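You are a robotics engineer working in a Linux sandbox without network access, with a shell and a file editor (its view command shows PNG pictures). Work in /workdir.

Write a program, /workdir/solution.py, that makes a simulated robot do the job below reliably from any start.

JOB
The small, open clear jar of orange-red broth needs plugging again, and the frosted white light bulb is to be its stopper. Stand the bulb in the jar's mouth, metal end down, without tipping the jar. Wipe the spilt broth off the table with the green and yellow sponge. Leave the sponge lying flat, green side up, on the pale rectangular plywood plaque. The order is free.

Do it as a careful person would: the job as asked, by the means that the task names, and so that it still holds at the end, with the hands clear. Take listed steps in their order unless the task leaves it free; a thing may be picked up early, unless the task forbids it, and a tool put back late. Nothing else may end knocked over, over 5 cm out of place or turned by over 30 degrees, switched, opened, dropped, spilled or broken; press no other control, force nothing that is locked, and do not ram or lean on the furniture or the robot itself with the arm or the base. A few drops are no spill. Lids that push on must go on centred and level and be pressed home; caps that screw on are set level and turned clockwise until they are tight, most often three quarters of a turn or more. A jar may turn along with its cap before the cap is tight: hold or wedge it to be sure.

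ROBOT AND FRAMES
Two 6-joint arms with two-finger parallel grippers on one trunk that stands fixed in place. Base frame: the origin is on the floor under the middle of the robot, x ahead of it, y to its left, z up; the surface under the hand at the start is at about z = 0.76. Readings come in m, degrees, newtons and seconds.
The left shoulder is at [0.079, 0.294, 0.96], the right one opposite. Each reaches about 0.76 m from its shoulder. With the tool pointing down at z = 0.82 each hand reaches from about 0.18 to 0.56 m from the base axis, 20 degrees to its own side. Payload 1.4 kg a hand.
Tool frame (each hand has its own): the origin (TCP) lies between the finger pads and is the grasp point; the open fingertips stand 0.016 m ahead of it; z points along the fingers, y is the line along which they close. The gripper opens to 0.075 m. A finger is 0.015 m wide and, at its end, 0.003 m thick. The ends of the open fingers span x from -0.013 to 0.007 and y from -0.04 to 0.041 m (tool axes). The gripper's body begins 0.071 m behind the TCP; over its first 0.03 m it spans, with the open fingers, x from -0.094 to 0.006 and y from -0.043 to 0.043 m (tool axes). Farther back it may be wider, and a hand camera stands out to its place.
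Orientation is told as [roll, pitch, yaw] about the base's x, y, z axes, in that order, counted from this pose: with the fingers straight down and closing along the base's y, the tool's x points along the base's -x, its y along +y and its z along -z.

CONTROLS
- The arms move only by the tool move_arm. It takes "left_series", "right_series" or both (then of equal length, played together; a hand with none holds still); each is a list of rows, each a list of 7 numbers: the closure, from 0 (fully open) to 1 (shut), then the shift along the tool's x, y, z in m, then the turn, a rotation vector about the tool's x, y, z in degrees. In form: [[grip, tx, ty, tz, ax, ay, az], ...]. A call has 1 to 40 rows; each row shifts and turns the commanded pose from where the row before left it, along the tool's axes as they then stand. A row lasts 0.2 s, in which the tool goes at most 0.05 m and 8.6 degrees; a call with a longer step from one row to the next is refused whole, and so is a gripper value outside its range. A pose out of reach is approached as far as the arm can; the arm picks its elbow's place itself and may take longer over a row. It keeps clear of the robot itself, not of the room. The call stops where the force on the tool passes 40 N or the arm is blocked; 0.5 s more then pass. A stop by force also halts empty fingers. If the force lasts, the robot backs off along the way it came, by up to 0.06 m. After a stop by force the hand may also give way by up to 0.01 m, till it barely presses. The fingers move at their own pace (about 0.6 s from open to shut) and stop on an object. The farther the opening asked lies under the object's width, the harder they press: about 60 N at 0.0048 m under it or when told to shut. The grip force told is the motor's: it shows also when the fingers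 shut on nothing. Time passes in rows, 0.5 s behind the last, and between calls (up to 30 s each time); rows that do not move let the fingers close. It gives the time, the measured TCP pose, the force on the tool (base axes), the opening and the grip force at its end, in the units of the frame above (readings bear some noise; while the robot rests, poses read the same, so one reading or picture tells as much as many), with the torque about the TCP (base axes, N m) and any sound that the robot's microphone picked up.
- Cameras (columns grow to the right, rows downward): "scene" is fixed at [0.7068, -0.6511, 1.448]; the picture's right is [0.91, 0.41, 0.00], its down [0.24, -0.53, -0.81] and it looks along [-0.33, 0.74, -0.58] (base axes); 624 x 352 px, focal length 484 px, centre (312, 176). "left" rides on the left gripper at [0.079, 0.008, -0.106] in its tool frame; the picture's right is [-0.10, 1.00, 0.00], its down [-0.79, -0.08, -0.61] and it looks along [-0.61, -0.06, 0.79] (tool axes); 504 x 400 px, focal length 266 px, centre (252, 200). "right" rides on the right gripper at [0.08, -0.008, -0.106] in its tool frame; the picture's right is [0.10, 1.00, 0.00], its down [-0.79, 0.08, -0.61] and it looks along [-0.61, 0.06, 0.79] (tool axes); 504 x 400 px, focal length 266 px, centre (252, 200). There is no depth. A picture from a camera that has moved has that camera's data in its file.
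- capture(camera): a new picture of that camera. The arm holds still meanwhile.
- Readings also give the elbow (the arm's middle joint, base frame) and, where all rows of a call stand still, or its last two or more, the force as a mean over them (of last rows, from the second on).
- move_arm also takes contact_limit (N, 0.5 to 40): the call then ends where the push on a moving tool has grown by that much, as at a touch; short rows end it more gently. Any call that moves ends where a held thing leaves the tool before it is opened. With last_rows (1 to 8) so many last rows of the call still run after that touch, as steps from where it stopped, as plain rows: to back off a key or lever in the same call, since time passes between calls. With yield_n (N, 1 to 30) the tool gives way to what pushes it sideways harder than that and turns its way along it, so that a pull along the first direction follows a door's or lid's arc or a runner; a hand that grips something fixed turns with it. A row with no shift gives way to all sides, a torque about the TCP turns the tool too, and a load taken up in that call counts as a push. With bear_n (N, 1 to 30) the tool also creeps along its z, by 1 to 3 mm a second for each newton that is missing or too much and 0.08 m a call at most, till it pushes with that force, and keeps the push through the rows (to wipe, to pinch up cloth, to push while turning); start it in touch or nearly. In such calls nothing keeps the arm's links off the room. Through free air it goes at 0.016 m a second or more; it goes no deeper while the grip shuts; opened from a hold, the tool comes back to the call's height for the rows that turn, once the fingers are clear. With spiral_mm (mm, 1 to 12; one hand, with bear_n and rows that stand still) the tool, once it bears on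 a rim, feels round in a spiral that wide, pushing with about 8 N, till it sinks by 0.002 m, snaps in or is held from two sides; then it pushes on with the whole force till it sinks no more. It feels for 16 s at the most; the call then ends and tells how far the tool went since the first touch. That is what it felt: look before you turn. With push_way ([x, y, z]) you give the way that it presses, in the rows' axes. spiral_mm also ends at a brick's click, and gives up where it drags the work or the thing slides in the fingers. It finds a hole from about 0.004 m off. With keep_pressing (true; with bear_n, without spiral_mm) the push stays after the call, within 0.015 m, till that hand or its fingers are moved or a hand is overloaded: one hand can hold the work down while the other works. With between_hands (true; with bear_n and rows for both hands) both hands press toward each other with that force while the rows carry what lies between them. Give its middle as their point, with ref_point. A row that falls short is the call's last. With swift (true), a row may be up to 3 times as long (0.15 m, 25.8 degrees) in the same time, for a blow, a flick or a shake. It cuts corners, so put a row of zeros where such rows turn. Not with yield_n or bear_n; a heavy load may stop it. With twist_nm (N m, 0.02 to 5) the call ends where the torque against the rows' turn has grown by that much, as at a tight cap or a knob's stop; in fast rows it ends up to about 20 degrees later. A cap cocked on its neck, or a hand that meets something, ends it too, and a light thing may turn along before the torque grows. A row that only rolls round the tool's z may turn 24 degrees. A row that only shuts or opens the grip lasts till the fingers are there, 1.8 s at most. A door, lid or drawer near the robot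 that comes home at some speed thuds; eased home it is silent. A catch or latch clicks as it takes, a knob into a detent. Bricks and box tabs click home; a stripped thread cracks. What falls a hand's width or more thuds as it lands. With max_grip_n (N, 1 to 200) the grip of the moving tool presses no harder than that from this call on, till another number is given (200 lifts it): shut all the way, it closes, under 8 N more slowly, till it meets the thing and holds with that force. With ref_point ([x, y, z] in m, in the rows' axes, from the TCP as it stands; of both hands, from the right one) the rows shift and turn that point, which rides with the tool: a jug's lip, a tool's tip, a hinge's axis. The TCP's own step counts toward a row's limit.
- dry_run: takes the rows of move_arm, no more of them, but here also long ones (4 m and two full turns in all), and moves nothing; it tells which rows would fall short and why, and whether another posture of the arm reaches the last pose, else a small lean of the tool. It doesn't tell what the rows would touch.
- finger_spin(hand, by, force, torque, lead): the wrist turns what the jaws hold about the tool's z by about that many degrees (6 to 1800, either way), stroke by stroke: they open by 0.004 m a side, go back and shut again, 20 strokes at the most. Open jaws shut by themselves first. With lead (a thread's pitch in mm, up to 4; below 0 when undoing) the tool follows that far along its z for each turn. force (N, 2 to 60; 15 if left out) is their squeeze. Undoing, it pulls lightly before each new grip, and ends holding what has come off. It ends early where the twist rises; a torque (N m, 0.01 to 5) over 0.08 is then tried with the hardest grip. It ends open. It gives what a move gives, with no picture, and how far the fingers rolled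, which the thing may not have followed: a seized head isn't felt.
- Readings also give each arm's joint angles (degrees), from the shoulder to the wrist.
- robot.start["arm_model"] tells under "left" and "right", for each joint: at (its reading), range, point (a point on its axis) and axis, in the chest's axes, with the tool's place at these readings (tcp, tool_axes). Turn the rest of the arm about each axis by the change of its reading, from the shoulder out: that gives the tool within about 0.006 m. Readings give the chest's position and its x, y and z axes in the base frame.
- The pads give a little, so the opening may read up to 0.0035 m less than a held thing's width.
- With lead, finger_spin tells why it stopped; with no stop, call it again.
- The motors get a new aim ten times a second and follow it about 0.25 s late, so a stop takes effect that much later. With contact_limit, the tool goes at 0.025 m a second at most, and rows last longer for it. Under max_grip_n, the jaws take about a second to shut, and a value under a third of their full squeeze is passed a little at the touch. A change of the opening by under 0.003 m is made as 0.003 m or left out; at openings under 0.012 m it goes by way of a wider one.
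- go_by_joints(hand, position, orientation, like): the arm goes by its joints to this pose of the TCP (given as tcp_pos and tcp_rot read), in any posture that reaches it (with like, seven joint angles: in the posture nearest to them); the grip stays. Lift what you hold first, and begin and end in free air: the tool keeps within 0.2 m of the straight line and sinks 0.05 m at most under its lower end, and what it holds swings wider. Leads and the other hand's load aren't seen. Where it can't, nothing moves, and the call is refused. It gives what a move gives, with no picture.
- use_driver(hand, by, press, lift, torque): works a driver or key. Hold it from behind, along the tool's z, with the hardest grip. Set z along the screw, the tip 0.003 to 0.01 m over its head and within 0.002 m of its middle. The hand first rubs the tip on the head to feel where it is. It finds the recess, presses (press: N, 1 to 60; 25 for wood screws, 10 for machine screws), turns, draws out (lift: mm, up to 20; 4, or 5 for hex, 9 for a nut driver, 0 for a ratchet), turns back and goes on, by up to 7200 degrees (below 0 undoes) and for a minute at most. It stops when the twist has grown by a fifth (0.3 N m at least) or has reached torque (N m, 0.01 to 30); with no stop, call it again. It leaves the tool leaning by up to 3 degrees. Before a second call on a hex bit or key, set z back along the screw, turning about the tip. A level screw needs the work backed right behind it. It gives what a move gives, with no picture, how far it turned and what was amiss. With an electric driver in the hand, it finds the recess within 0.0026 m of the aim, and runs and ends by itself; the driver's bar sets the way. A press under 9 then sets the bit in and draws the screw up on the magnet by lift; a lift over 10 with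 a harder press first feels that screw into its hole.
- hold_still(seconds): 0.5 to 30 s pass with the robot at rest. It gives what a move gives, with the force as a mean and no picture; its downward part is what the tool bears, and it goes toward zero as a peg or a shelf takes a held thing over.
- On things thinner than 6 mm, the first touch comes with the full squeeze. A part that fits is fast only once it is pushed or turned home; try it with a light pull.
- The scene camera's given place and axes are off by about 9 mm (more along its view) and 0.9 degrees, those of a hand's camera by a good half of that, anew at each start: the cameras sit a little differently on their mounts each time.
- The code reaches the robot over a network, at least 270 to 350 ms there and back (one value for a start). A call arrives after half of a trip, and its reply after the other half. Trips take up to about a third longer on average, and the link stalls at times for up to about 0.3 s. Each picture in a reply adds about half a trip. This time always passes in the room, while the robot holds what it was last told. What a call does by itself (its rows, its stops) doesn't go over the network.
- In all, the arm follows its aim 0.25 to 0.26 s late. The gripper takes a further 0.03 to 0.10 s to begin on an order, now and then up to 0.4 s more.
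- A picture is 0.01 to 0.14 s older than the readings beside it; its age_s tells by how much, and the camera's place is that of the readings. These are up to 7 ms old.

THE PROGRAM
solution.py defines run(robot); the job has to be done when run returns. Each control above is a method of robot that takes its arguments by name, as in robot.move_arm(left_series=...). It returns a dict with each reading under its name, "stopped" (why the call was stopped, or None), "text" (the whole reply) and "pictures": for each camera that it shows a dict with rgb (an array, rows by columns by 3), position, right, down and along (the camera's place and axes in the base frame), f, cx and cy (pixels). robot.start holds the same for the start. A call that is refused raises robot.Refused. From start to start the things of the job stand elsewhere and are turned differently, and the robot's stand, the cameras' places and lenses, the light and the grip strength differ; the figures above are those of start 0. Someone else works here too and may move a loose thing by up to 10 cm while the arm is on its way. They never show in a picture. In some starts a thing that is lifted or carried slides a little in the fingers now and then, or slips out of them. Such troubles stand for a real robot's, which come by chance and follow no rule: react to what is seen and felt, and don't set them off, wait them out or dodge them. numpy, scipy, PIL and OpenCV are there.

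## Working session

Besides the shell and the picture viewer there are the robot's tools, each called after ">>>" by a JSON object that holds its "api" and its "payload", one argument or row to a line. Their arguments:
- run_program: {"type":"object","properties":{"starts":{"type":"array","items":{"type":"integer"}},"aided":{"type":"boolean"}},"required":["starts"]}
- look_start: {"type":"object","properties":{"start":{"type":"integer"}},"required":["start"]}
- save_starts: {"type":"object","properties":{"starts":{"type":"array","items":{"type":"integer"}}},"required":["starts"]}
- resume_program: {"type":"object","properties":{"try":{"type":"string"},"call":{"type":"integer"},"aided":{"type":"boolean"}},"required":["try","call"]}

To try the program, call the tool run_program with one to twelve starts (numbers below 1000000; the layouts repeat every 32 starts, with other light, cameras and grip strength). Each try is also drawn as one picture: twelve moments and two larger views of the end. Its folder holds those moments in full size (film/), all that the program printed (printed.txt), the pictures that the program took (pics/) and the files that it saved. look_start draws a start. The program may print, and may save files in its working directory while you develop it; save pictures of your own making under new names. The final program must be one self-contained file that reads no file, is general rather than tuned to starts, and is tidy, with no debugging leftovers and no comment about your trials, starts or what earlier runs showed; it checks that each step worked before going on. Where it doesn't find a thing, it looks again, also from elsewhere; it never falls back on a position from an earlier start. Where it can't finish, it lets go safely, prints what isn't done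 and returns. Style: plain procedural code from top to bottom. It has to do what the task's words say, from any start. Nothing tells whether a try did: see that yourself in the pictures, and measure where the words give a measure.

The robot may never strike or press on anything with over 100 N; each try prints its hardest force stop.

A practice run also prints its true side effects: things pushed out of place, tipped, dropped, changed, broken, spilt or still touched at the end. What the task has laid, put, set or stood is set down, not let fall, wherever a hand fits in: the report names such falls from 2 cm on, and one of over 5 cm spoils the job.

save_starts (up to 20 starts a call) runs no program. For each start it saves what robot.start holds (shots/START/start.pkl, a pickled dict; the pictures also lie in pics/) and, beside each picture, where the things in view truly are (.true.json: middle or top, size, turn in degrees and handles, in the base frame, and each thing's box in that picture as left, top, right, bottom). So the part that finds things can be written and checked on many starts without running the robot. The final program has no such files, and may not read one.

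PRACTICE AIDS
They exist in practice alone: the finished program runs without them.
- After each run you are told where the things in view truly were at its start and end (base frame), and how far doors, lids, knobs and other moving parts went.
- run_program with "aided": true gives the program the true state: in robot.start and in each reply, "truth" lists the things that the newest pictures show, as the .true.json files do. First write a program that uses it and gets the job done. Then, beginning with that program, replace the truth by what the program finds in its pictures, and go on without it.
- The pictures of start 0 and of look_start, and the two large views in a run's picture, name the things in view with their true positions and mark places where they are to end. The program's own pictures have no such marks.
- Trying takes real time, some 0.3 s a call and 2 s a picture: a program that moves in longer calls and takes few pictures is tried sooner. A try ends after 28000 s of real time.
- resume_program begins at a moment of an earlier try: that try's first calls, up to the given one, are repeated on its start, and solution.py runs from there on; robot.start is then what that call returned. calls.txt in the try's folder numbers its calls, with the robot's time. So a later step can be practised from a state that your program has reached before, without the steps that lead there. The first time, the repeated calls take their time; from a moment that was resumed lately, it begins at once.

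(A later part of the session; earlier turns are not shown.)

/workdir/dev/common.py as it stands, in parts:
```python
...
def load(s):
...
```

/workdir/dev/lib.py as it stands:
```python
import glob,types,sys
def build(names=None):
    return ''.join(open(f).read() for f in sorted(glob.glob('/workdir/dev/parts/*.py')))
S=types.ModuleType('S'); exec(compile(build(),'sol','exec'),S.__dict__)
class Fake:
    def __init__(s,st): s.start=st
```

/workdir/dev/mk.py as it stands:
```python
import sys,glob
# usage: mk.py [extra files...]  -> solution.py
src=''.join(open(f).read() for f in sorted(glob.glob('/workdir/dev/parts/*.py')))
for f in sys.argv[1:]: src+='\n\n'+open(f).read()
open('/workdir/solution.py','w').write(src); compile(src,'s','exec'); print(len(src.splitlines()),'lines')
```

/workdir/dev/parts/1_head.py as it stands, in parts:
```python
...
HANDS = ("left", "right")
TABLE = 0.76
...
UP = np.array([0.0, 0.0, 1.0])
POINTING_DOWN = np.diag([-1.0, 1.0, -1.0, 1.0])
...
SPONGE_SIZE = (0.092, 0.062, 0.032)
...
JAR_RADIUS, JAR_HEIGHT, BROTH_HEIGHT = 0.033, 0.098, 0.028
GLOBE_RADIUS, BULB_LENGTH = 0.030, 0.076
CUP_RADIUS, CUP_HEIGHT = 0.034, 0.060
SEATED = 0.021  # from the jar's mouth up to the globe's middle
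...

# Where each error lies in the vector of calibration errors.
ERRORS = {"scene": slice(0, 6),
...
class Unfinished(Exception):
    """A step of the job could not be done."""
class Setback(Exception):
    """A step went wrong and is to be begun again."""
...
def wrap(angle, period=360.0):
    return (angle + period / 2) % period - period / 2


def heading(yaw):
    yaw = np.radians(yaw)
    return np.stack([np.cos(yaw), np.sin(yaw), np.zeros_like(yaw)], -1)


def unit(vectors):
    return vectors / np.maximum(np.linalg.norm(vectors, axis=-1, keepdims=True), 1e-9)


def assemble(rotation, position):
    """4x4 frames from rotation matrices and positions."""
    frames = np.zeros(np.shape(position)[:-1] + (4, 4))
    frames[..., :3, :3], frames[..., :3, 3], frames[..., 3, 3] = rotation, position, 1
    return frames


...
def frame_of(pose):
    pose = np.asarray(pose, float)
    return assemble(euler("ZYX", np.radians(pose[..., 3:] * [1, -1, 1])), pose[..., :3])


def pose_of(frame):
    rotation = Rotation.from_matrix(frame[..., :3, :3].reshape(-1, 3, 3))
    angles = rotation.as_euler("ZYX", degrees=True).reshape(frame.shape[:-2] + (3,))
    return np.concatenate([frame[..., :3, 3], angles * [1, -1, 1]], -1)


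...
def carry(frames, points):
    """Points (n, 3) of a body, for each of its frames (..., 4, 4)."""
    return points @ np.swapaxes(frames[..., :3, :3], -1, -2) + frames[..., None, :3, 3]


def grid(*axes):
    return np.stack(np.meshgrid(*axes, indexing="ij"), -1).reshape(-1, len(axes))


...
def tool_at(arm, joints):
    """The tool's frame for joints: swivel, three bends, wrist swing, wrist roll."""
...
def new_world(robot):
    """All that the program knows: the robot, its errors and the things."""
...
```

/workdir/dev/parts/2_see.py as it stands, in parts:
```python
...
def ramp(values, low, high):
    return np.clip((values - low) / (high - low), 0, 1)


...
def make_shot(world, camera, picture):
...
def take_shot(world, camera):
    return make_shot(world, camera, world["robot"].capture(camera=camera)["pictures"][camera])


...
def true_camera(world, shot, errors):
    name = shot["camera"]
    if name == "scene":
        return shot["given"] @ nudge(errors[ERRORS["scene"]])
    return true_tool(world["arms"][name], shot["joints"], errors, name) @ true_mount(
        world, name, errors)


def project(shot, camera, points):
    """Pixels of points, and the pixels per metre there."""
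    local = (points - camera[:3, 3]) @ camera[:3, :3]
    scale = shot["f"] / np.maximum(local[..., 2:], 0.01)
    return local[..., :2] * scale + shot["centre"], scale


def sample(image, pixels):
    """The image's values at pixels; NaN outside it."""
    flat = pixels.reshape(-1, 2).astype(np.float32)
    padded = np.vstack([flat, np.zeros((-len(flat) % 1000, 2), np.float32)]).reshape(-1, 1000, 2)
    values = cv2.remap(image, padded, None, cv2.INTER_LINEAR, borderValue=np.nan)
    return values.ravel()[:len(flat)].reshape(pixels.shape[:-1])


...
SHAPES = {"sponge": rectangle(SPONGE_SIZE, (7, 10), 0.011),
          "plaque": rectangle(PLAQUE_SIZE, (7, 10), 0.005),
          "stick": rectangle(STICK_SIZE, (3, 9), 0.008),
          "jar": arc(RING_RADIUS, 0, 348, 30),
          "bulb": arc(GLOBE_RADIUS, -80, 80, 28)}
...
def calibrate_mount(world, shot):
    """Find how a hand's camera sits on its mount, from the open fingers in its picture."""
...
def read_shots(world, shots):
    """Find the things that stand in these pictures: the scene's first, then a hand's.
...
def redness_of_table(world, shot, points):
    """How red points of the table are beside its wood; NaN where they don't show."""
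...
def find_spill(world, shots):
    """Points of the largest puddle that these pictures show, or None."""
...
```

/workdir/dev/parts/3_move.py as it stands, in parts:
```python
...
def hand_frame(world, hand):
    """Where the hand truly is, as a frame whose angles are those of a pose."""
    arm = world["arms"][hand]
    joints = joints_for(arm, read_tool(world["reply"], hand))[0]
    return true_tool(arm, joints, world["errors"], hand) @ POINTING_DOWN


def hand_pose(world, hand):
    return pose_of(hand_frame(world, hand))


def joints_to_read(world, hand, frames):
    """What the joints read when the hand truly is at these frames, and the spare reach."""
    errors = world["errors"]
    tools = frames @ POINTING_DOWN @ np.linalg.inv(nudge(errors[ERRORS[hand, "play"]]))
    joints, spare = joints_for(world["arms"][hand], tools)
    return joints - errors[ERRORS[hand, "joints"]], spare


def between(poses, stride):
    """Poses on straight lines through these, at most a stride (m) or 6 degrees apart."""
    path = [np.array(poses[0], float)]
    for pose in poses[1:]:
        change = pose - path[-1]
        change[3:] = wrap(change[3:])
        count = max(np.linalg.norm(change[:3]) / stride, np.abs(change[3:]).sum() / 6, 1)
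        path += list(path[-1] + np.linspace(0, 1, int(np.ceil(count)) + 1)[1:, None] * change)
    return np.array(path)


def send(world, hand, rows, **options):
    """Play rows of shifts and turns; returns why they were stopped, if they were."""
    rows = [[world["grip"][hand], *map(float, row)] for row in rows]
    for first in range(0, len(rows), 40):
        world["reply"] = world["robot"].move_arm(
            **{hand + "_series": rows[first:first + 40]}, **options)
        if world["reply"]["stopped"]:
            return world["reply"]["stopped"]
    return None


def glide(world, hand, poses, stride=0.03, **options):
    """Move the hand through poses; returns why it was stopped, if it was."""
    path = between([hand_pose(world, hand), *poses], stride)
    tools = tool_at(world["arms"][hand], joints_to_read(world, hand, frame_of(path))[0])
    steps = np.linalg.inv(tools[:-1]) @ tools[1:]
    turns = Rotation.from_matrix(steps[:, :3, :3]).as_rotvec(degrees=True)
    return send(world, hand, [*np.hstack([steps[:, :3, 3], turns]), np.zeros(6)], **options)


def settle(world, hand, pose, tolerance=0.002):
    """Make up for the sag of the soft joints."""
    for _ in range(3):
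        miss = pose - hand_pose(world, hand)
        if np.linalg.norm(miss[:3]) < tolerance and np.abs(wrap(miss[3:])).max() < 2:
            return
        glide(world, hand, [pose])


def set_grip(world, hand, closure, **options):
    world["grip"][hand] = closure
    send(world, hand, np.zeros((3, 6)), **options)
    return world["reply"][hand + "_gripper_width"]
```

View /workdir/dev/m0.png

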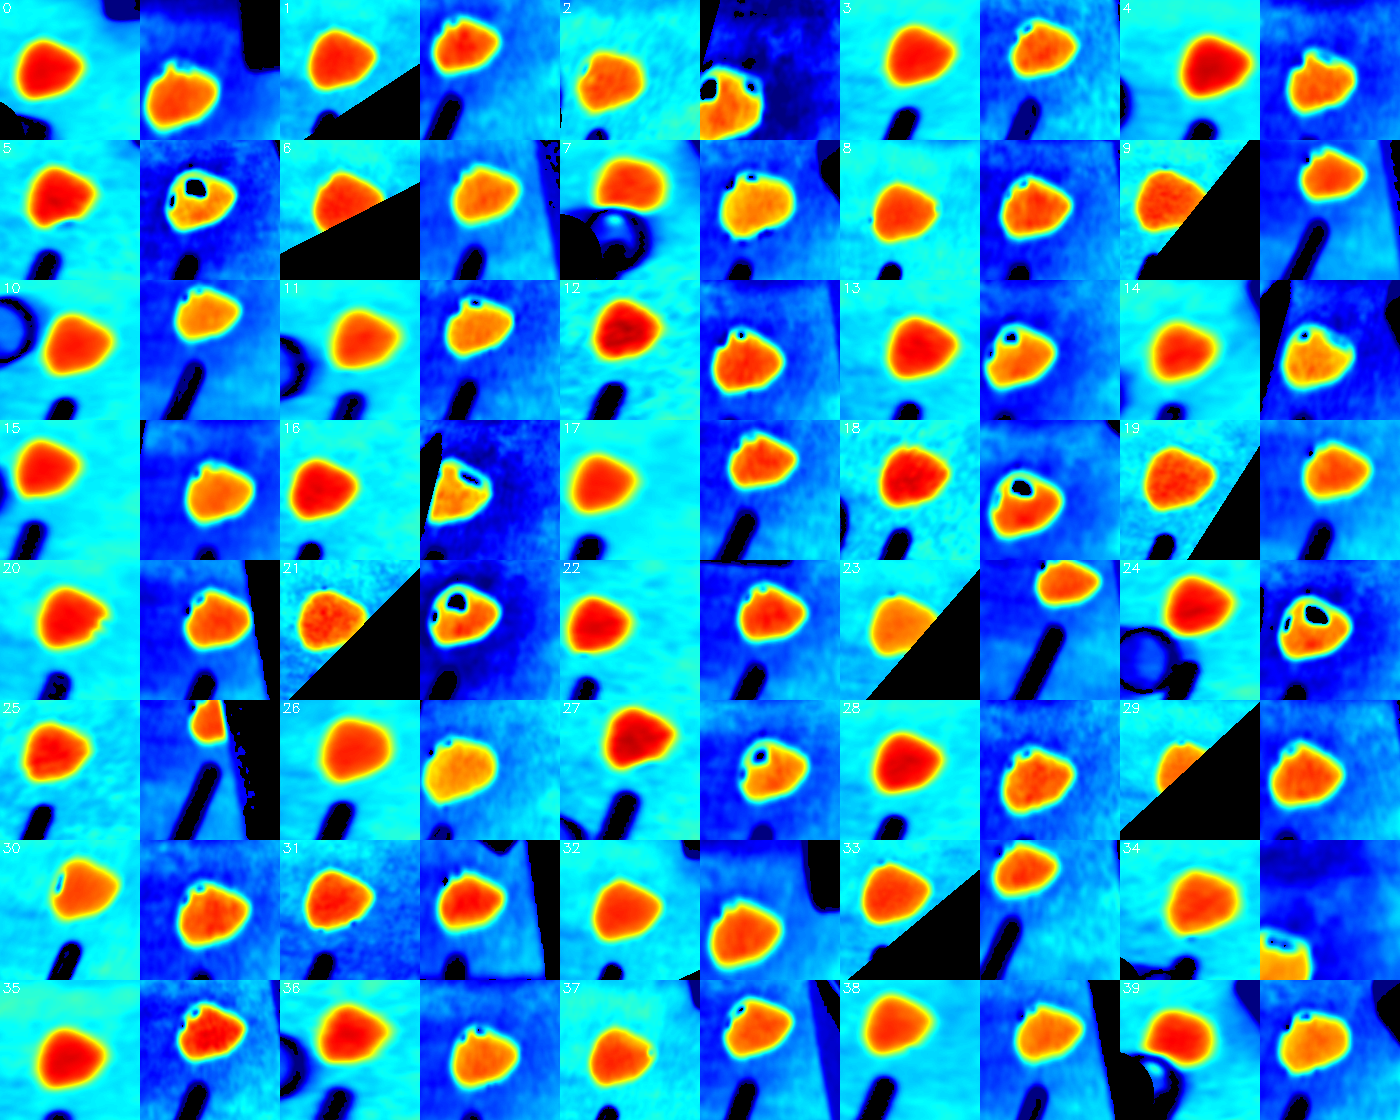

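```bash
cd /workdir/dev; python - <<'EOF'
p='parts/1_head.py'; s=open(p).read()
s=s.replace('''# Where each error lies''','''# The open gripper and its camera as balls: x outward, y, z toward the wrist, radius.
FINGER_BALLS = np.array([
    [0.003, 0.038, -0.009, 0.007], [0.008, 0.040, 0.008, 0.012], [0.010, 0.043, 0.030, 0.015],
    [0.040, 0.042, 0.038, 0.015], [0.012, 0.048, 0.060, 0.018], [0.072, 0.048, 0.062, 0.018],
    [0.018, 0.022, 0.095, 0.028], [0.070, 0.022, 0.095, 0.028]])
GRIPPER = np.vstack([FINGER_BALLS, FINGER_BALLS * [1, -1, 1, 1], [
    [0.044, 0, 0.150, 0.050], [-0.010, 0, 0.125, 0.012], [-0.045, 0, 0.115, 0.012],
    [-0.082, 0, 0.108, 0.023]]])
AMPLE = 0.025  # room (m) beyond which more is of no use
OVER_ALL = TABLE + 0.135  # a height that clears whatever may be put in the way

# For each hand: poses from which it looks over the table, and one out of the way.
VIEWS = {"left": np.array([[0.33, 0.18, 0.98, -25, 20, 0], [0.40, 0.12, 0.96, -40, 30, 0],
                           [0.34, 0.26, 0.93, -10, 20, 0], [0.30, 0.05, 0.99, -45, 15, 0],
                           [0.24, 0.30, 0.99, 0, 5, 0], [0.46, 0.22, 0.97, -60, 35, 0]]),
         "right": np.array([[0.30, -0.22, 0.98, 30, 25, 0], [0.42, -0.24, 0.95, 50, 40, 0],
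                            [0.32, -0.10, 0.97, 10, 30, 0], [0.26, -0.28, 0.99, 10, 5, 0],
                            [0.48, -0.28, 0.98, 75, 35, 0], [0.36, -0.05, 0.99, 35, 25, 0]])}
PARKED = {"left": np.array([0.28, 0.36, 0.99, -15, 15, 0]),
          "right": np.array([0.27, -0.42, 0.98, 0, 15, 0])}

SPONGE_GRIP_DEPTH = 0.008  # of the tool's origin under the sponge's top
SPONGE_CLOSURE = 0.5
WIPING_FORCE = 3.0
BULB_GRIP_FORCE = 20.0

# Where each error lies''')
open(p,'w').write(s)

p='parts/3_move.py'; s=open(p).read()
s=s.replace('''        change[3:] = wrap(change[3:])
''','')
a=s.index('def send('); 
s=s[:a]+'''def send(world, hand, rows, **options):
    """Play rows of shifts and turns, at the hand's present closure."""
    rows = [[world["grip"][hand], *map(float, row)] for row in rows]
    for first in range(0, len(rows), 40):
        world["reply"] = world["robot"].move_arm(
            **{hand + "_series": rows[first:first + 40]}, **options)
        if world["reply"]["stopped"]:
            raise Setback(world["reply"]["stopped"])


def glide(world, hand, poses, stride=0.03, **options):
    path = between([hand_pose(world, hand), *poses], stride)
    tools = tool_at(world["arms"][hand], joints_to_read(world, hand, frame_of(path))[0])
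    steps = np.linalg.inv(tools[:-1]) @ tools[1:]
    turns = Rotation.from_matrix(steps[:, :3, :3]).as_rotvec(degrees=True)
    send(world, hand, [*np.hstack([steps[:, :3, 3], turns]), np.zeros(6)], **options)


def settle(world, hand, pose, tolerance=0.003):
    """Make up for the sag and friction of the soft joints."""
    for _ in range(4):
        miss = pose - hand_pose(world, hand)
        if np.linalg.norm(miss[:3]) < tolerance and np.abs(miss[3:]).max() < 2:
            return
        glide(world, hand, [pose], 0.01)


def creep(world, hand, pose, stride=0.008):
    """Go straight to a pose in short stretches, each of which corrects the one before."""
    for stop in between([hand_pose(world, hand), pose], 0.022)[1:]:
        glide(world, hand, [stop], stride)
    settle(world, hand, pose)


def set_grip(world, hand, closure, **options):
    world["grip"][hand] = closure
    send(world, hand, np.zeros((3, 6)), **options)
    return world["reply"][hand + "_gripper_width"]


# ---------------------------------------------------------------- planning

def shifted(poses, up=0.0, back=0.0, aside=0.0):
    """Poses moved up, back against their yaw, and to their left."""
    poses = np.array(poses, float)
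    yaw = poses[..., 3]
    poses[..., :3] += up * UP - back * heading(yaw) + aside * heading(yaw + 90)
    return poses


def bearing(world, hand, place):
    """The yaw of a place as seen from an arm's base."""
    x, y = place[:2] - world["arms"][hand]["base"][:2]
    return np.degrees(np.arctan2(y, x))


def posts_of(name, pose):
    """A thing as upright cylinders: x, y, radius, top."""
    x, y, z = pose[:3]
    if name == "jar":
        return [[x, y, JAR_RADIUS, TABLE + JAR_HEIGHT]]
    if name == "cup":
        return [[x, y, CUP_RADIUS, TABLE + CUP_HEIGHT]]
    if name == "bulb":
        return [[x, y, GLOBE_RADIUS, z + GLOBE_RADIUS]]
    half, count, radius = {"sponge": (0.022, 3, 0.035), "plaque": (0.026, 3, 0.043),
                           "stick": (0.068, 15, -0.005)}[name]
    return [[*(pose[:3] + along * heading(pose[3]))[:2], radius, z]
            for along in np.linspace(-half, half, count)]


def balls_of(held):
    """The gripper and what it holds as balls, in the hand's frame."""
    if not held:
        return GRIPPER
    if held["name"] == "sponge":
        balls = np.pad(SHAPES["sponge"][:, 0] - UP * SPONGE_SIZE[2], ((0, 0), (0, 1)))
    else:
        balls = np.array([[0, 0, 0, GLOBE_RADIUS], [0, 0, -0.035, 0.017], [0, 0, -0.064, 0.014]])
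    return np.vstack([GRIPPER, np.hstack([carry(held["offset"], balls[:, :3]), balls[:, 3:]])])


def room(world, hand, poses, held=None, ignore=()):
    """How much room (m) is left at poses: to the things, and to the arm's own limits."""
    frames = frame_of(poses)
    joints, spare = joints_to_read(world, hand, frames)
    limits = world["arms"][hand]["limits"]
    leeway = np.minimum(joints - limits[:, 0], limits[:, 1] - joints).min(-1)
    least = np.minimum(spare, 0.12 * leeway)
    balls = balls_of(held)
    centres = carry(frames, balls[:, :3])[..., None, :]
    for name, pose in world["things"].items():
        if name not in ignore and not (held and name == held["name"]):
            posts = np.array(posts_of(name, pose))
            aside = np.linalg.norm(centres[..., :2] - posts[:, :2], axis=-1) - posts[:, 2]
            above = centres[..., 2] - posts[:, 3]
            gaps = np.hypot(aside.clip(0), above.clip(0)) + np.maximum(aside, above).clip(None, 0)
            least = np.minimum(least, (gaps - balls[:, 3:]).min((-2, -1)))
    return least


def choose(world, hand, poses, stations, costs, held=None, ignore=()):
    """The best of these poses and its merit: the room round it less its cost (m).

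    stations lists shifts (up, back) from the pose at which the hand has to fit too.
    """
    least = np.min([room(world, hand, shifted(poses, *station), held, ignore)
                    for station in [(0, 0), *stations]], 0).clip(None, AMPLE)
    merits = least - costs - 0.1 * (least < 0.004)
    return poses[merits.argmax()], merits.max()


def travel(world, hand, goal):
    """Go to a pose by the best of several ways up, across and down."""
    start, held = hand_pose(world, hand), world["held"][hand]
    balls, base = balls_of(held), world["arms"][hand]["base"]

    def over(pose, height, drawn_in):
        inward = unit((base - pose[:3]) * [1, 1, 0])
        return pose + np.append(drawn_in * inward + UP * max(0, height - pose[2]), np.zeros(3))

    def cost(route):
        path = between([start, *route], 0.015)
        steps = np.diff(path[:, :3], axis=0)
        lowest = (carry(frame_of(path), balls[:, :3])[..., 2] - balls[:, 3]).min(1)
        low_way = np.linalg.norm(steps[:, :2], axis=1) @ ramp(lowest[1:], OVER_ALL, OVER_ALL - 0.05)
        tight = (1 - room(world, hand, path, held) / AMPLE).clip(0)
        return np.sum(tight**2) + np.linalg.norm(steps, axis=1).sum() + 2.5 * low_way

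    routes = [[goal]] + [[over(start, height, first), over(goal, height, last), goal]
                         for height, first, last in grid(np.arange(0.85, 1.02, 0.03), *[[0, 0.06]] * 2)]
    glide(world, hand, min(routes, key=cost), 0.02 if held else 0.03)
'''
open(p,'w').write(s)
EOF
cat > parts/4_job.py <<'EOF'


# ---------------------------------------------------------------- looking

def look(world, hand=None):
    """Look with the scene camera and a hand's; returns the shots."""
    shots = [take_shot(world, "scene")] + ([take_shot(world, hand)] if hand else [])
    read_shots(world, shots)
    return shots


def seen_in(shots):
    return set().union(*[shot["shows"] for shot in shots])


def look_around(world, hand, names, views=1):
    """Look from at least so many places, till the hand is calibrated and these things are seen."""
    missing = set(names)
    for count, view in enumerate(VIEWS[hand], 1):
        travel(world, hand, view)
        missing -= seen_in(look(world, hand))
        if count >= views and hand in world["aligned"] and not missing:
            return
    raise Unfinished(f"could not find the {' or '.join(missing) or 'way of the camera'}")


def close_in(world, hand, name, plan, views):
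    """Near a thing by way of ever closer views; returns the pose at which to work on it."""
    for _ in range(5):
        work = plan()
        for view in views:
            before = world["things"][name]
            travel(world, hand, shifted(work, *view))
            settle(world, hand, shifted(work, *view), 0.006)
            shots = look(world, hand)
            if name not in seen_in(shots):
                look_around(world, hand, [name])
                break
            change = world["things"][name] - before
            change[3] = wrap(change[3], 180)
            work = work + change
            ignore = (name, "cup" if name == "bulb" else "plaque")
            if (np.linalg.norm(change[:3]) > 0.015 or abs(change[3]) > 8
                    or room(world, hand, work, world["held"][hand], ignore) < 0.002):
                break
        else:
            return work
    raise Unfinished(f"could not get at the {name}")


def release(world, hand, way_out):
    """Open the hand, and leave by way of these shifts (up, back)."""
    pose = hand_pose(world, hand)
    world["held"][hand] = None
    set_grip(world, hand, 0.0)
    glide(world, hand, [shifted(pose, *shift) for shift in way_out], 0.01)


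# ---------------------------------------------------------------- the sponge

def sponge_in_hand(tilt):
    hand = frame_of([0, 0, -SPONGE_GRIP_DEPTH, 0, tilt, 0])
    return {"name": "sponge", "offset": np.linalg.inv(hand), "tilt": tilt}


def plan_strokes(world, held):
    """The two ends of a sideways stroke that covers most of the spill, and its merit."""
    spill, z = world["spill"], TABLE + SPONGE_SIZE[2] - SPONGE_GRIP_DEPTH
    middle = spill.mean(0)
    options = grid(np.arange(-70, 71, 10), np.arange(-0.03, 0.031, 0.005),
                   [0.018, 0.033], [0.018, 0.033])
    yaws, (_, back, left, right) = bearing(world, "left", middle) + options[:, 0], options.T[..., None]
    poses = np.array([[*middle[:2], z, yaw, held["tilt"], 0] for yaw in yaws])
    ends = np.stack([shifted(poses, 0, back, left), shifted(poses, 0, back, -right)], 1)
    along = np.abs(heading(yaws) @ (spill - middle).T + back)
    across = heading(yaws + 90) @ (spill - middle).T
    inside = np.minimum(SPONGE_SIZE[0] / 2 - along,
                        SPONGE_SIZE[1] / 2 + np.minimum(left - across, right + across) - 0.01)
    covered = ramp(inside, 0, 0.014).mean(1)
    least = room(world, "left", np.concatenate([ends, ends.mean(1, keepdims=True)], 1), held).min(1)
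    merits = (least.clip(None, AMPLE) - 0.1 * (least < 0.004) - 0.1 * (1 - covered)
              - 0.00005 * np.abs(options[:, 0]) + 0.05 * (left + right)[:, 0])
    return ends[merits.argmax()], merits.max()


def plan_laying(world, held):
    """The hand's pose for laying the sponge on the plaque, lengthwise if it can, and its merit."""
    plaque = world["things"]["plaque"]
    z = plaque[2] + SPONGE_SIZE[2] - SPONGE_GRIP_DEPTH
    yaws = wrap(plaque[3] + np.arange(0, 360, 10))
    poses = np.array([[*plaque[:2], z, yaw, held["tilt"], 0] for yaw in yaws])
    costs = (0.00015 * np.abs(wrap(yaws - plaque[3], 180))
             + 0.00001 * np.abs(yaws - bearing(world, "left", plaque)))
    return choose(world, "left", poses, [(0.03, 0), (0.07, 0.02)], costs, held, ["plaque"])


def plan_sponge_grip(world):
    """A grip across the sponge, at a tilt that also suits the spill and the plaque."""
    sponge = world["things"]["sponge"]
    poses = np.array([[*(sponge[:3] - UP * SPONGE_GRIP_DEPTH), wrap(sponge[3] + turn), tilt, 0]
                      for turn, tilt in grid([0, 180], [0, 10, 20, 30, 40])])
    costs = 0.00002 * np.abs(poses[:, 3] - bearing(world, "left", sponge))
    for tilt in np.unique(poses[:, 4]):
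        held = sponge_in_hand(tilt)
        merit = plan_laying(world, held)[1] - 0.0001 * abs(tilt - 20)
        if world["spill"] is not None:
            merit += plan_strokes(world, held)[1]
        costs[poses[:, 4] == tilt] -= merit
    return choose(world, "left", poses, [(0.05, 0), (0.1, 0.02)], costs, None, ["sponge", "plaque"])[0]


def check_sponge_held(world, shot):
    camera = true_camera(world, shot, world["errors"])
    top = carry(hand_frame(world, "left") @ world["held"]["left"]["offset"],
                grid(np.linspace(-0.03, 0.01, 9), np.linspace(-0.012, 0.012, 5), [0]))
    green = np.nan_to_num(sample(shot["maps"]["green"], project(shot, camera, top)[0]))
    if green.mean() < 0.5 or world["reply"]["left_finger_force"] < 1.0:
        raise Setback("the sponge is not in the hand")


def pick_sponge(world):
    grip = close_in(world, "left", "sponge", lambda: plan_sponge_grip(world),
                    [(0.11, 0.03), (0.05, 0.0)])
    creep(world, "left", grip)
    set_grip(world, "left", SPONGE_CLOSURE)
    world["held"]["left"] = sponge_in_hand(grip[4])
    del world["things"]["sponge"]
    glide(world, "left", [shifted(grip, 0.06)], 0.012)
    check_sponge_held(world, take_shot(world, "left"))


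def locate_spill(world):
    """Find the puddle with the left hand's camera facing it, so that all of it shows."""
    for view in VIEWS["left"][[2, 1, 0, 5, 4]]:
        travel(world, "left", view)
        shots = look(world, "left")
        spill = find_spill(world, shots) if "jar" in seen_in(shots) else None
        if spill is not None:
            margin = spill[::5, None] + 0.01 * heading(np.arange(0, 360, 45))
            redness = [redness_of_table(world, shot, margin.reshape(-1, 3)) for shot in shots]
            world["spill"] = spill
            if np.isfinite(redness).any(0).mean() > 0.97:
                return
    if world["spill"] is None:
        raise Unfinished("could not find the spill")


def check_spill(world, area, pose):
    """What is left of the puddle within an area, seen from behind a stroke's pose."""
    redness = np.full(len(area), np.nan)
    for view in ((0.09, 0.06, 0.065), (0.09, 0.06, -0.065), (0.10, 0.16, 0.0)):
        travel(world, "left", shifted(pose, *view))
        shots = look(world, "left")
        check_sponge_held(world, shots[1])
        for shot in shots:
            redness = np.fmax(redness, redness_of_table(world, shot, area))
        if np.isfinite(redness).mean() > 0.97:
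            break
    wet = np.nan_to_num(redness) > 1.5
    return area[wet] if wet.sum() >= 5 else None


def wipe(world):
    """Rub the sponge to and fro over the spill till the pictures show none of it."""
    spill = world["spill"]
    area = grid(*[np.arange(low - 0.012, high + 0.012, 0.002)
                  for low, high in zip(spill.min(0)[:2], spill.max(0)[:2])], [TABLE])
    for _ in range(5):
        ends = plan_strokes(world, world["held"]["left"])[0]
        travel(world, "left", shifted(ends.mean(0), 0.07))
        check_sponge_held(world, look(world, "left")[1])
        ends = plan_strokes(world, world["held"]["left"])[0]
        middle = ends.mean(0)
        travel(world, "left", shifted(middle, 0.03))
        creep(world, "left", middle)
        down = -UP @ (hand_frame(world, "left") @ POINTING_DOWN)[:3, :3]
        press = {"bear_n": WIPING_FORCE, "push_way": down.tolist()}
        send(world, "left", np.zeros((5, 6)), **press)
        level = [0, 0, hand_pose(world, "left")[2] - middle[2], 0, 0, 0]
        glide(world, "left", np.vstack([ends, ends, ends, middle]) + level, 0.014, **press)
        glide(world, "left", [shifted(middle, 0.05)], 0.012)
        world["spill"] = check_spill(world, area, middle)
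        if world["spill"] is None:
            return
    raise Unfinished("some of the spill is left")


def lay_sponge(world):
    held = world["held"]["left"]
    pose = close_in(world, "left", "plaque", lambda: plan_laying(world, held)[0],
                    [(0.10, 0.03), (0.06, 0.0)])
    check_sponge_held(world, take_shot(world, "left"))
    creep(world, "left", pose)
    world["things"]["sponge"] = pose * [1, 1, 1, 1, 0, 0] + [0, 0, SPONGE_GRIP_DEPTH, 0, 0, 0]
    release(world, "left", [(0.04, 0), (0.08, 0.02)])


def sponge_is_on_plaque(world):
    sponge, plaque = world["things"]["sponge"], world["things"]["plaque"]
    return np.linalg.norm((sponge - plaque)[:2]) < 0.018


def clean_up(world):
    look_around(world, "left", ["sponge", "plaque", "jar", "bulb"], views=2)
    locate_spill(world)
    pick_sponge(world)
    wipe(world)
    lay_sponge(world)
    look(world, "left")
    print("sponge on plaque", sponge_is_on_plaque(world))
    travel(world, "left", PARKED["left"])


# ---------------------------------------------------------------- the bulb

def plan_seating(world, hand, held):
    """The hand's pose that seats the bulb in the jar's mouth, and its merit."""
    jar = world["things"]["jar"]
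    options = grid(np.arange(-180, 180, 5), [0, -4, 4, -8, 8])
    mouths = frame_of([[*jar[:2], TABLE + JAR_HEIGHT, yaw, lean, 0] for yaw, lean in options])
    poses = pose_of(mouths @ assemble(np.eye(3), UP * SEATED) @ np.linalg.inv(held["offset"]))
    costs = 0.0001 * np.abs(poses[:, 3] - bearing(world, hand, jar)) + 0.002 * np.abs(options[:, 1])
    return choose(world, hand, poses, [(0.04, 0), (0.075, 0), (0.04, 0.06)], costs, held, ["jar"])


def plan_bulb_grip(world, hand):
    """A grip round the globe, tilted enough to reach the jar, and its merit."""
    bulb = world["things"]["bulb"]
    options = grid(np.arange(-50, 51, 10), np.arange(30, 76, 5))
    poses = np.array([[*bulb[:3], bearing(world, hand, bulb) + turn, tilt, 0] for turn, tilt in options])
    costs = 0.0001 * np.abs(options[:, 0]) + 0.0002 * np.abs(options[:, 1] - 45)
    for tilt in np.unique(options[:, 1]):
        held = {"name": "bulb", "offset": np.linalg.inv(frame_of([0, 0, 0, 0, tilt, 0]))}
        costs[options[:, 1] == tilt] -= plan_seating(world, hand, held)[1]
    return choose(world, hand, poses, [(0.03, 0.035), (0.08, 0.04), (0.09, 0)], costs, None,
                  ["bulb", "cup"])


def pick_bulb(world, hand):
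    grip = close_in(world, hand, "bulb", lambda: plan_bulb_grip(world, hand)[0],
                    [(0.12, 0.09), (0.07, 0.045)])
    glide(world, hand, [shifted(grip, 0.03, 0.03)], 0.012)
    creep(world, hand, grip)
    width = set_grip(world, hand, 1.0, max_grip_n=BULB_GRIP_FORCE)
    if abs(width - 2 * GLOBE_RADIUS) > 0.006:
        raise Setback("the bulb is not in the hand")
    frame = hand_frame(world, hand)
    bulb = frame_of([*world["things"].pop("bulb")[:3], grip[3], 0, 0])
    offset = np.linalg.inv(frame) @ bulb
    offset[1, 3] = 0
    world["held"][hand] = {"name": "bulb", "offset": offset}
    world["bulb lifted"] = True
    creep(world, hand, shifted(grip, 0.045))
    glide(world, hand, [shifted(grip, 0.10)], 0.012)


def seat_bulb(world, hand):
    pose = close_in(world, hand, "jar", lambda: plan_seating(world, hand, world["held"][hand])[0],
                    [(0.10, 0.12, 0.05), (0.075, 0.05, 0.0), (0.068, 0)])
    settle(world, hand, shifted(pose, 0.068), 0.002)
    creep(world, hand, shifted(pose, 0.035))
    look(world, hand)
    creep(world, hand, pose)
    take_shot(world, hand)
    world["things"]["bulb"] = np.array([*world["things"]["jar"][:2], TABLE + JAR_HEIGHT + SEATED, 0, 0, 0])
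    tilt = np.radians(pose[4])
    release(world, hand, [(0.06 * np.cos(tilt), 0.06 * np.sin(tilt)), (0.08, 0.08)])


def plug_jar(world):
    hand = max(HANDS, key=lambda hand: plan_bulb_grip(world, hand)[1] + 0.003 * (hand == "right"))
    look_around(world, hand, ["jar", "bulb"], views=2)
    pick_bulb(world, hand)
    seat_bulb(world, hand)
    look(world, hand)
    travel(world, hand, PARKED[hand])


def run(robot):
    world = new_world(robot)
    for hand in HANDS:
        calibrate_mount(world, make_shot(world, hand, robot.start["pictures"][hand]))
    read_shots(world, [make_shot(world, "scene", robot.start["pictures"]["scene"])])
    for step in (clean_up, plug_jar):
        try:
            step(world)
        except (Unfinished, Setback) as trouble:
            print(trouble)
            return
EOF
cat > t13.py <<'EOF'
from common import *
from lib import *
import time
for s in range(32):
    st,T,B=load(s); w=S.new_world(Fake(st))
    if 'jar' not in T: T['jar']=np.array([T['bulb'][0]+.16,T['bulb'][1]+.02,0,0])
    if 'stick' not in T: T['stick']=np.array([T['bulb'][0]+.184,T['bulb'][1]+.253,0,-23])
    for n,z in dict(sponge=.792,plaque=.772,stick=.762,jar=.8427,bulb=.84).items(): w['things'][n]=np.array([*T[n][:2],z,T[n][3],0,0])
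    w['things']['cup']=w['things']['bulb']; c=T['bulb'][:2]+[.07,.30]
    P=S.grid(np.arange(-.03,.031,.002),np.arange(-.03,.031,.002)); P=P[np.linalg.norm(P,axis=1)<.031]; w['spill']=np.c_[P+c,np.full(len(P),.76)]
    t0=time.time(); g=S.plan_sponge_grip(w); t1=time.time()-t0; held=S.sponge_in_hand(g[4]); r=S.room(w,'left',g,None,['sponge'])
    del w['things']['sponge']
    e,m=S.plan_strokes(w,held); l,ml=S.plan_laying(w,held)
    o=f"{s:2d} sp y{g[3]:4.0f} t{g[4]:2.0f} r{r*1e3:3.0f} | wipe y{e[0,3]:4.0f} len{np.linalg.norm(e[0]-e[1])*1e3:3.0f} m{m*1e3:3.0f} | lay off{S.wrap(l[3]-T['plaque'][3],180):3.0f} r{S.room(w,'left',l,held,['plaque'])*1e3:3.0f} m{ml*1e3:3.0f}"
    w['things']['sponge']=l*[1,1,1,1,0,0]+[0,0,.008,0,0,0]
    for h in S.HANDS:
        g,m=S.plan_bulb_grip(w,h); held={'name':'bulb','offset':np.linalg.inv(S.frame_of([0,0,0,0,g[4],0]))}; p,mp=S.plan_seating(w,h,held)
        o+=f" | {h[0]} y{g[3]:4.0f} t{g[4]:2.0f} m{m*1e3:3.0f} seat t{p[4]:2.0f} m{mp*1e3:3.0f}"
    print(o)
print(t1)
EOF
python t13.py
```

```text
 0 sp y   5 t20 r137 | wipe y -15 len 66 m 25 | lay off  0 r 83 m 25 | l y -63 t60 m 45 seat t60 m 25 | r y  19 t70 m 45 seat t70 m 25
 1 sp y  63 t20 r 45 | wipe y -15 len 51 m 23 | lay off  0 r 53 m 24 | l y -43 t50 m 46 seat t50 m 25 | r y  19 t45 m 50 seat t45 m 25
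 2 sp y -11 t20 r 46 | wipe y -21 len 66 m 25 | lay off  0 r115 m 25 | l y -49 t60 m 47 seat t60 m 25 | r y  15 t55 m 48 seat t55 m 25
 3 sp y -66 t20 r 92 | wipe y -20 len 66 m 25 | lay off  0 r 57 m 25 | l y -53 t45 m 40 seat t45 m 25 | r y  47 t45 m 48 seat t45 m 25
 4 sp y -32 t20 r 94 | wipe y -15 len 66 m 25 | lay off  0 r 63 m 24 | l y -53 t55 m 47 seat t55 m 25 | r y  19 t50 m 49 seat t50 m 25
 5 sp y -79 t20 r 89 | wipe y -18 len 66 m 25 | lay off  0 r 26 m 25 | l y -60 t50 m 48 seat t50 m 25 | r y  23 t45 m 50 seat t45 m 25
 6 sp y -16 t40 r 50 | wipe y -25 len 66 m 25 | lay off  0 r 26 m 24 | l y -73 t65 m 43 seat t65 m 25 | r y  19 t50 m 49 seat t50 m 25
 7 sp y  38 t40 r119 | wipe y -20 len 66 m 25 | lay off-10 r 27 m 23 | l y -43 t45 m 50 seat t45 m 25 | r y  27 t60 m 47 seat t60 m 25
 8 sp y  -5 t20 r108 | wipe y -26 len 66 m 25 | lay off  0 r 26 m 25 | l y -56 t50 m 48 seat t50 m 25 | r y  21 t50 m 49 seat t50 m 25
 9 sp y  -1 t20 r 49 | wipe y -20 len 66 m 25 | lay off  0 r 92 m 24 | l y -43 t45 m 50 seat t45 m 25 | r y  27 t45 m 50 seat t45 m 25
10 sp y  42 t20 r 81 | wipe y -15 len 66 m 25 | lay off  0 r 51 m 24 | l y -53 t55 m 47 seat t55 m 25 | r y  19 t50 m 49 seat t50 m 25
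11 sp y -37 t20 r 89 | wipe y -20 len 66 m 25 | lay off  0 r100 m 25 | l y -43 t45 m 50 seat t45 m 25 | r y  27 t45 m 50 seat t45 m 25
12 sp y  31 t30 r 86 | wipe y -21 len 66 m 25 | lay off  0 r 28 m 25 | l y -49 t55 m 45 seat t55 m 25 | r y  15 t45 m 50 seat t45 m 25
13 sp y -36 t20 r 55 | wipe y -18 len 66 m 25 | lay off  0 r 73 m 24 | l y   0 t50 m 44 seat t50 m 25 | r y  23 t45 m 50 seat t45 m 25
14 sp y -64 t20 r118 | wipe y -21 len 66 m 25 | lay off  0 r 71 m 24 | l y -49 t60 m 47 seat t60 m 25 | r y  15 t45 m 50 seat t45 m 25
15 sp y  -6 t20 r 93 | wipe y -21 len 66 m 25 | lay off  0 r 81 m 25 | l y -49 t55 m 48 seat t55 m 25 | r y  15 t45 m 50 seat t45 m 25
16 sp y -61 t20 r 53 | wipe y -18 len 66 m 25 | lay off  0 r 52 m 24 | l y -50 t45 m 50 seat t45 m 25 | r y  23 t45 m 50 seat t45 m 25
17 sp y -16 t20 r 52 | wipe y -16 len 66 m 24 | lay off  0 r 91 m 25 | l y -56 t60 m 46 seat t60 m 25 | r y  21 t50 m 48 seat t50 m 24
18 sp y -37 t20 r 94 | wipe y -18 len 66 m 24 | lay off  0 r 66 m 24 | l y -50 t45 m 50 seat t45 m 25 | r y  23 t50 m 49 seat t50 m 25
19 sp y -45 t20 r111 | wipe y -19 len 66 m 25 | lay off  0 r 44 m 25 | l y -60 t50 m 47 seat t50 m 25 | r y  24 t55 m 48 seat t55 m 25
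20 sp y   8 t20 r 52 | wipe y -20 len 66 m 24 | lay off  0 r 98 m 24 | l y -43 t50 m 49 seat t50 m 25 | r y  27 t50 m 49 seat t50 m 25
21 sp y -29 t40 r 43 | wipe y -23 len 66 m 25 | lay off-20 r 32 m 21 | l y -83 t50 m 46 seat t50 m 25 | r y  17 t45 m 50 seat t45 m 25
22 sp y -89 t20 r 19 | wipe y -19 len 66 m 24 | lay off  0 r 52 m 24 | l y -10 t50 m 46 seat t50 m 25 | r y  24 t45 m 50 seat t45 m 25
23 sp y  27 t40 r106 | wipe y -16 len 66 m 24 | lay off 10 r 30 m 23 | l y -46 t60 m 47 seat t60 m 25 | r y  21 t45 m 50 seat t45 m 25
24 sp y -58 t20 r 76 | wipe y -18 len 66 m 25 | lay off  0 r 79 m 24 | l y -50 t45 m 50 seat t45 m 25 | r y  23 t45 m 50 seat t45 m 25
25 sp y  63 t20 r 56 | wipe y -20 len 66 m 25 | lay off  0 r 81 m 25 | l y -43 t45 m 50 seat t45 m 25 | r y  27 t45 m 50 seat t45 m 25
26 sp y -12 t30 r 31 | wipe y -21 len 66 m 25 | lay off  0 r 75 m 25 | l y -59 t50 m 38 seat t50 m 25 | r y  35 t45 m 48 seat t45 m 25
27 sp y  27 t20 r 70 | wipe y -18 len 66 m 25 | lay off  0 r 83 m 25 | l y -50 t45 m 50 seat t45 m 25 | r y  23 t45 m 50 seat t45 m 25
28 sp y  -4 t20 r 54 | wipe y -21 len 66 m 25 | lay off  0 r 63 m 25 | l y -19 t60 m 44 seat t60 m 25 | r y  15 t45 m 50 seat t45 m 25
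29 sp y -82 t20 r 83 | wipe y -20 len 66 m 25 | lay off  0 r106 m 25 | l y -43 t45 m 50 seat t45 m 25 | r y  27 t45 m 50 seat t45 m 25
30 sp y   6 t30 r 91 | wipe y -16 len 66 m 25 | lay off-30 r 34 m 20 | l y -46 t50 m 49 seat t50 m 25 | r y  21 t45 m 50 seat t45 m 25
31 sp y -39 t40 r104 | wipe y -19 len 66 m 25 | lay off-40 r 26 m 19 | l y -46 t75 m-115 seat t83 m-134 | r y  43 t55 m 45 seat t55 m 25
0.7249801158905029
```

```bash
cd /workdir; cat > dev/wrap.py <<'EOF'
import pickle, copy, time, traceback
np.set_printoptions(precision=3, suppress=True, linewidth=200)
_LOG = open('log.txt', 'w'); _REC = {'calls': [], 'looks': []}; _T = {}; _N = [0]; _W = [None]
def _P(*a): print(f'[{_N[0]}]', *a, file=_LOG, flush=True)
def _truth(L):
    for t in L:
        if 'centre' not in t: continue
        y = t.get('yaw', 0)
        if 'corners' in t:
            c = np.array(t['corners'])[:, :2]; d = c[0]-c[3]+c[1]-c[2]; d2 = c[0]-c[1]+c[3]-c[2]
            if np.linalg.norm(d2) > np.linalg.norm(d): d = d2
            y = np.degrees(np.arctan2(d[1], d[0]))
        n = {'frosted bulb': 'bulb', 'bead jar': 'jar', 'plywood plaque': 'plaque', 'wide craft stick': 'stick', 'white mixing cup': 'cup', 'sponge': 'sponge'}.get(t['name'])
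        if not n: continue
        v = np.array([*t['centre'], y, t.get('tilt', 0)]); w = _W[0]
        hs = [h for h in HANDS if w and w['held'][h] and w['held'][h]['name'] == n]
        if hs:
            F = hand_frame(w, hs[0]) @ w['held'][hs[0]]['offset']; p = pose_of(F)
            c = F[:3, 3] - F[:3, 2] * (0.016 if n == 'sponge' else 0.023)
            _P('   held', n, 'true-est', ((v[:3]-c)*1e3).round(0), 'tilt true', v[4], 'est', p[4:].round(0), 'dyaw %.0f' % wrap(v[3]-p[3], 180) if n == 'sponge' else '', ('corners z', [k[2] for k in t['corners']]) if n == 'sponge' else '')
        elif n in _T and np.linalg.norm(v[:3]-_T[n][:3]) > 0.004: _P('   TRUTH MOVED', n, _T[n], '->', v)
        _T[n] = v
class _R:
    def __init__(s, r): s.r = r; s.start = r.start; s.Refused = r.Refused; s.caps = 0
    def capture(s, **k):
        r = s.r.capture(**k); _N[0] += 1; _truth(r.get('truth', []))
        for p in r['pictures'].values(): p['n'] = s.caps
        s.caps += 1
        _REC['calls'].append(('capture', k, {'pictures': {c: {a: b for a, b in p.items() if a != 'rgb'} for c, p in r['pictures'].items()}, 'truth': r.get('truth')})); return r
    def move_arm(s, **k):
        r = s.r.move_arm(**k); _N[0] += 1; h = 'left' if 'left_series' in k else 'right'
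        _REC['calls'].append(('move_arm', k, {a: b for a, b in r.items() if a != 'pictures'}))
        w = dict(_W[0], reply=r); snd = [l for l in r['text'].splitlines() if 'sound' in l.lower() or 'heard' in l.lower()]
        print(f'[{_N[0]}]  mv', h[0], len(k[h+'_series']), hand_pose(w, h), 'F', np.round(r[h+'_ft_force']).astype(int), 'w', r[h+'_gripper_width'], r[h+'_finger_force'], 't', r['time'], *[a for a in k if 'series' not in a], r['stopped'] or '', *snd, file=_LOG, flush=True)
        return r
def _trace(name):
    f = globals()[name]
    def g(*a, **k):
        _P('>', name, *[x for x in a[1:] if isinstance(x, (str, list))])
        try: return f(*a, **k)
        except (Setback, Unfinished) as e:
            if not getattr(e, 'told', 0): _P('!!', name, type(e).__name__, e); e.told = 1
            raise
    globals()[name] = g
for _n in 'look_around pick_sponge locate_spill wipe lay_sponge pick_bulb seat_bulb release let_go put_bulb_back turn_bulb'.split():
    if _n in globals(): _trace(_n)
_new_world, _make_shot, _read_shots, _run, _check_spill = new_world, make_shot, read_shots, run, check_spill
def new_world(r): _W[0] = _new_world(r); return _W[0]
def make_shot(w, c, p): s = _make_shot(w, c, p); s['n'] = p.get('n', -1); return s
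def _state(w): return copy.deepcopy({k: v for k, v in w.items() if k not in ('robot', 'reply')}) | {'reply': {a: b for a, b in w['reply'].items() if a != 'pictures'}}
def read_shots(w, shots):
    _REC['looks'].append((_N[0], _state(w), [(s['camera'], s['n']) for s in shots], copy.deepcopy(_T))); t0 = time.time()
    r = _read_shots(w, shots); th = w['things']
    _P('look', *[s['camera'][0] + ':' + ','.join(sorted(n[:2] for n in s['shows'])) for s in shots], '|', *[(f"{n[:2]}({(th[n][0]-_T[n][0])*1e3:.0f},{(th[n][1]-_T[n][1])*1e3:.0f})" if n in _T else f"{n[:2]}{th[n][:4]}") for n in sorted(r)], '%.1fs' % (time.time()-t0))
    return r
def check_spill(*a):
    r = _check_spill(*a); _P('spill left', None if r is None else len(r)); return r
def run(robot):
    _truth(robot.start.get('truth', [])); _REC['start'] = {a: b for a, b in robot.start.items() if a != 'pictures'}
    try: _run(_R(robot))
    except Exception: _P(traceback.format_exc()); raise
    finally: _REC['end'] = _state(_W[0]); pickle.dump(_REC, open('rec.pkl', 'wb'))
EOF
python dev/mk.py dev/wrap.py
```

```text
1147 lines
```

>>> {"api": "run_program", "payload": {
  "starts": [1],
  "aided": true
}}

```text
start 1: the program ran to its end; ended at 220 s after 116 calls; force stops 0; side effects: sponge was laid on the spill, not wiped over it; picture: runs/007_start1/film.png
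truly, at the start (base frame, m): frosted bulb middle [0.53, -0.14, 0.817], turned -90.0 degrees; bead jar top [0.508, 0.045, 0.764], turned 108.0 degrees; sponge middle [0.425, 0.16, 0.776]; plywood plaque top [0.378, -0.059, 0.772], turned -9.0 degrees; bead jar middle [0.508, 0.045, 0.809], turned 108.0 degrees; plywood plaque middle [0.378, -0.059, 0.766], turned 79.0 degrees; white mixing cup middle [0.53, -0.14, 0.79], turned -90.0 degrees; tweezers arm middle [0.651, -0.384, 0.764], turned to -0.0 degrees (shut 0.0, open 4.0); tweezers middle [0.661, -0.377, 0.764], turned -90.0 degrees
truly, at the end (base frame, m): frosted bulb middle [0.508, 0.045, 0.856], turned -71.0 degrees; sponge middle [0.377, -0.059, 0.788]; plywood plaque top [0.378, -0.059, 0.772], turned -9.0 degrees; bead jar middle [0.508, 0.045, 0.809], turned 109.0 degrees; white mixing cup middle [0.53, -0.14, 0.79], turned -90.0 degrees; plywood plaque middle [0.378, -0.059, 0.766], turned 79.0 degrees; tweezers arm middle [0.651, -0.384, 0.764], turned to -0.0 degrees (shut 0.0, open 4.0); tweezers middle [0.661, -0.377, 0.764], turned -90.0 degrees
truly, parts that move: tweezers arm turns from 0 (shut) to 4 (open) degrees: -0 at the start, -0 to -0 on the way, -0 at the end; turntable plate turns from 0 (shut) to 360 (open) degrees: -0 at the start, -0 to -0 on the way, -0 at the end; glue gun trigger turns from 0 (shut) to 20 (open) degrees: -0 at the start, -0 to -0 on the way, -0 at the end
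sponge on plaque True
```

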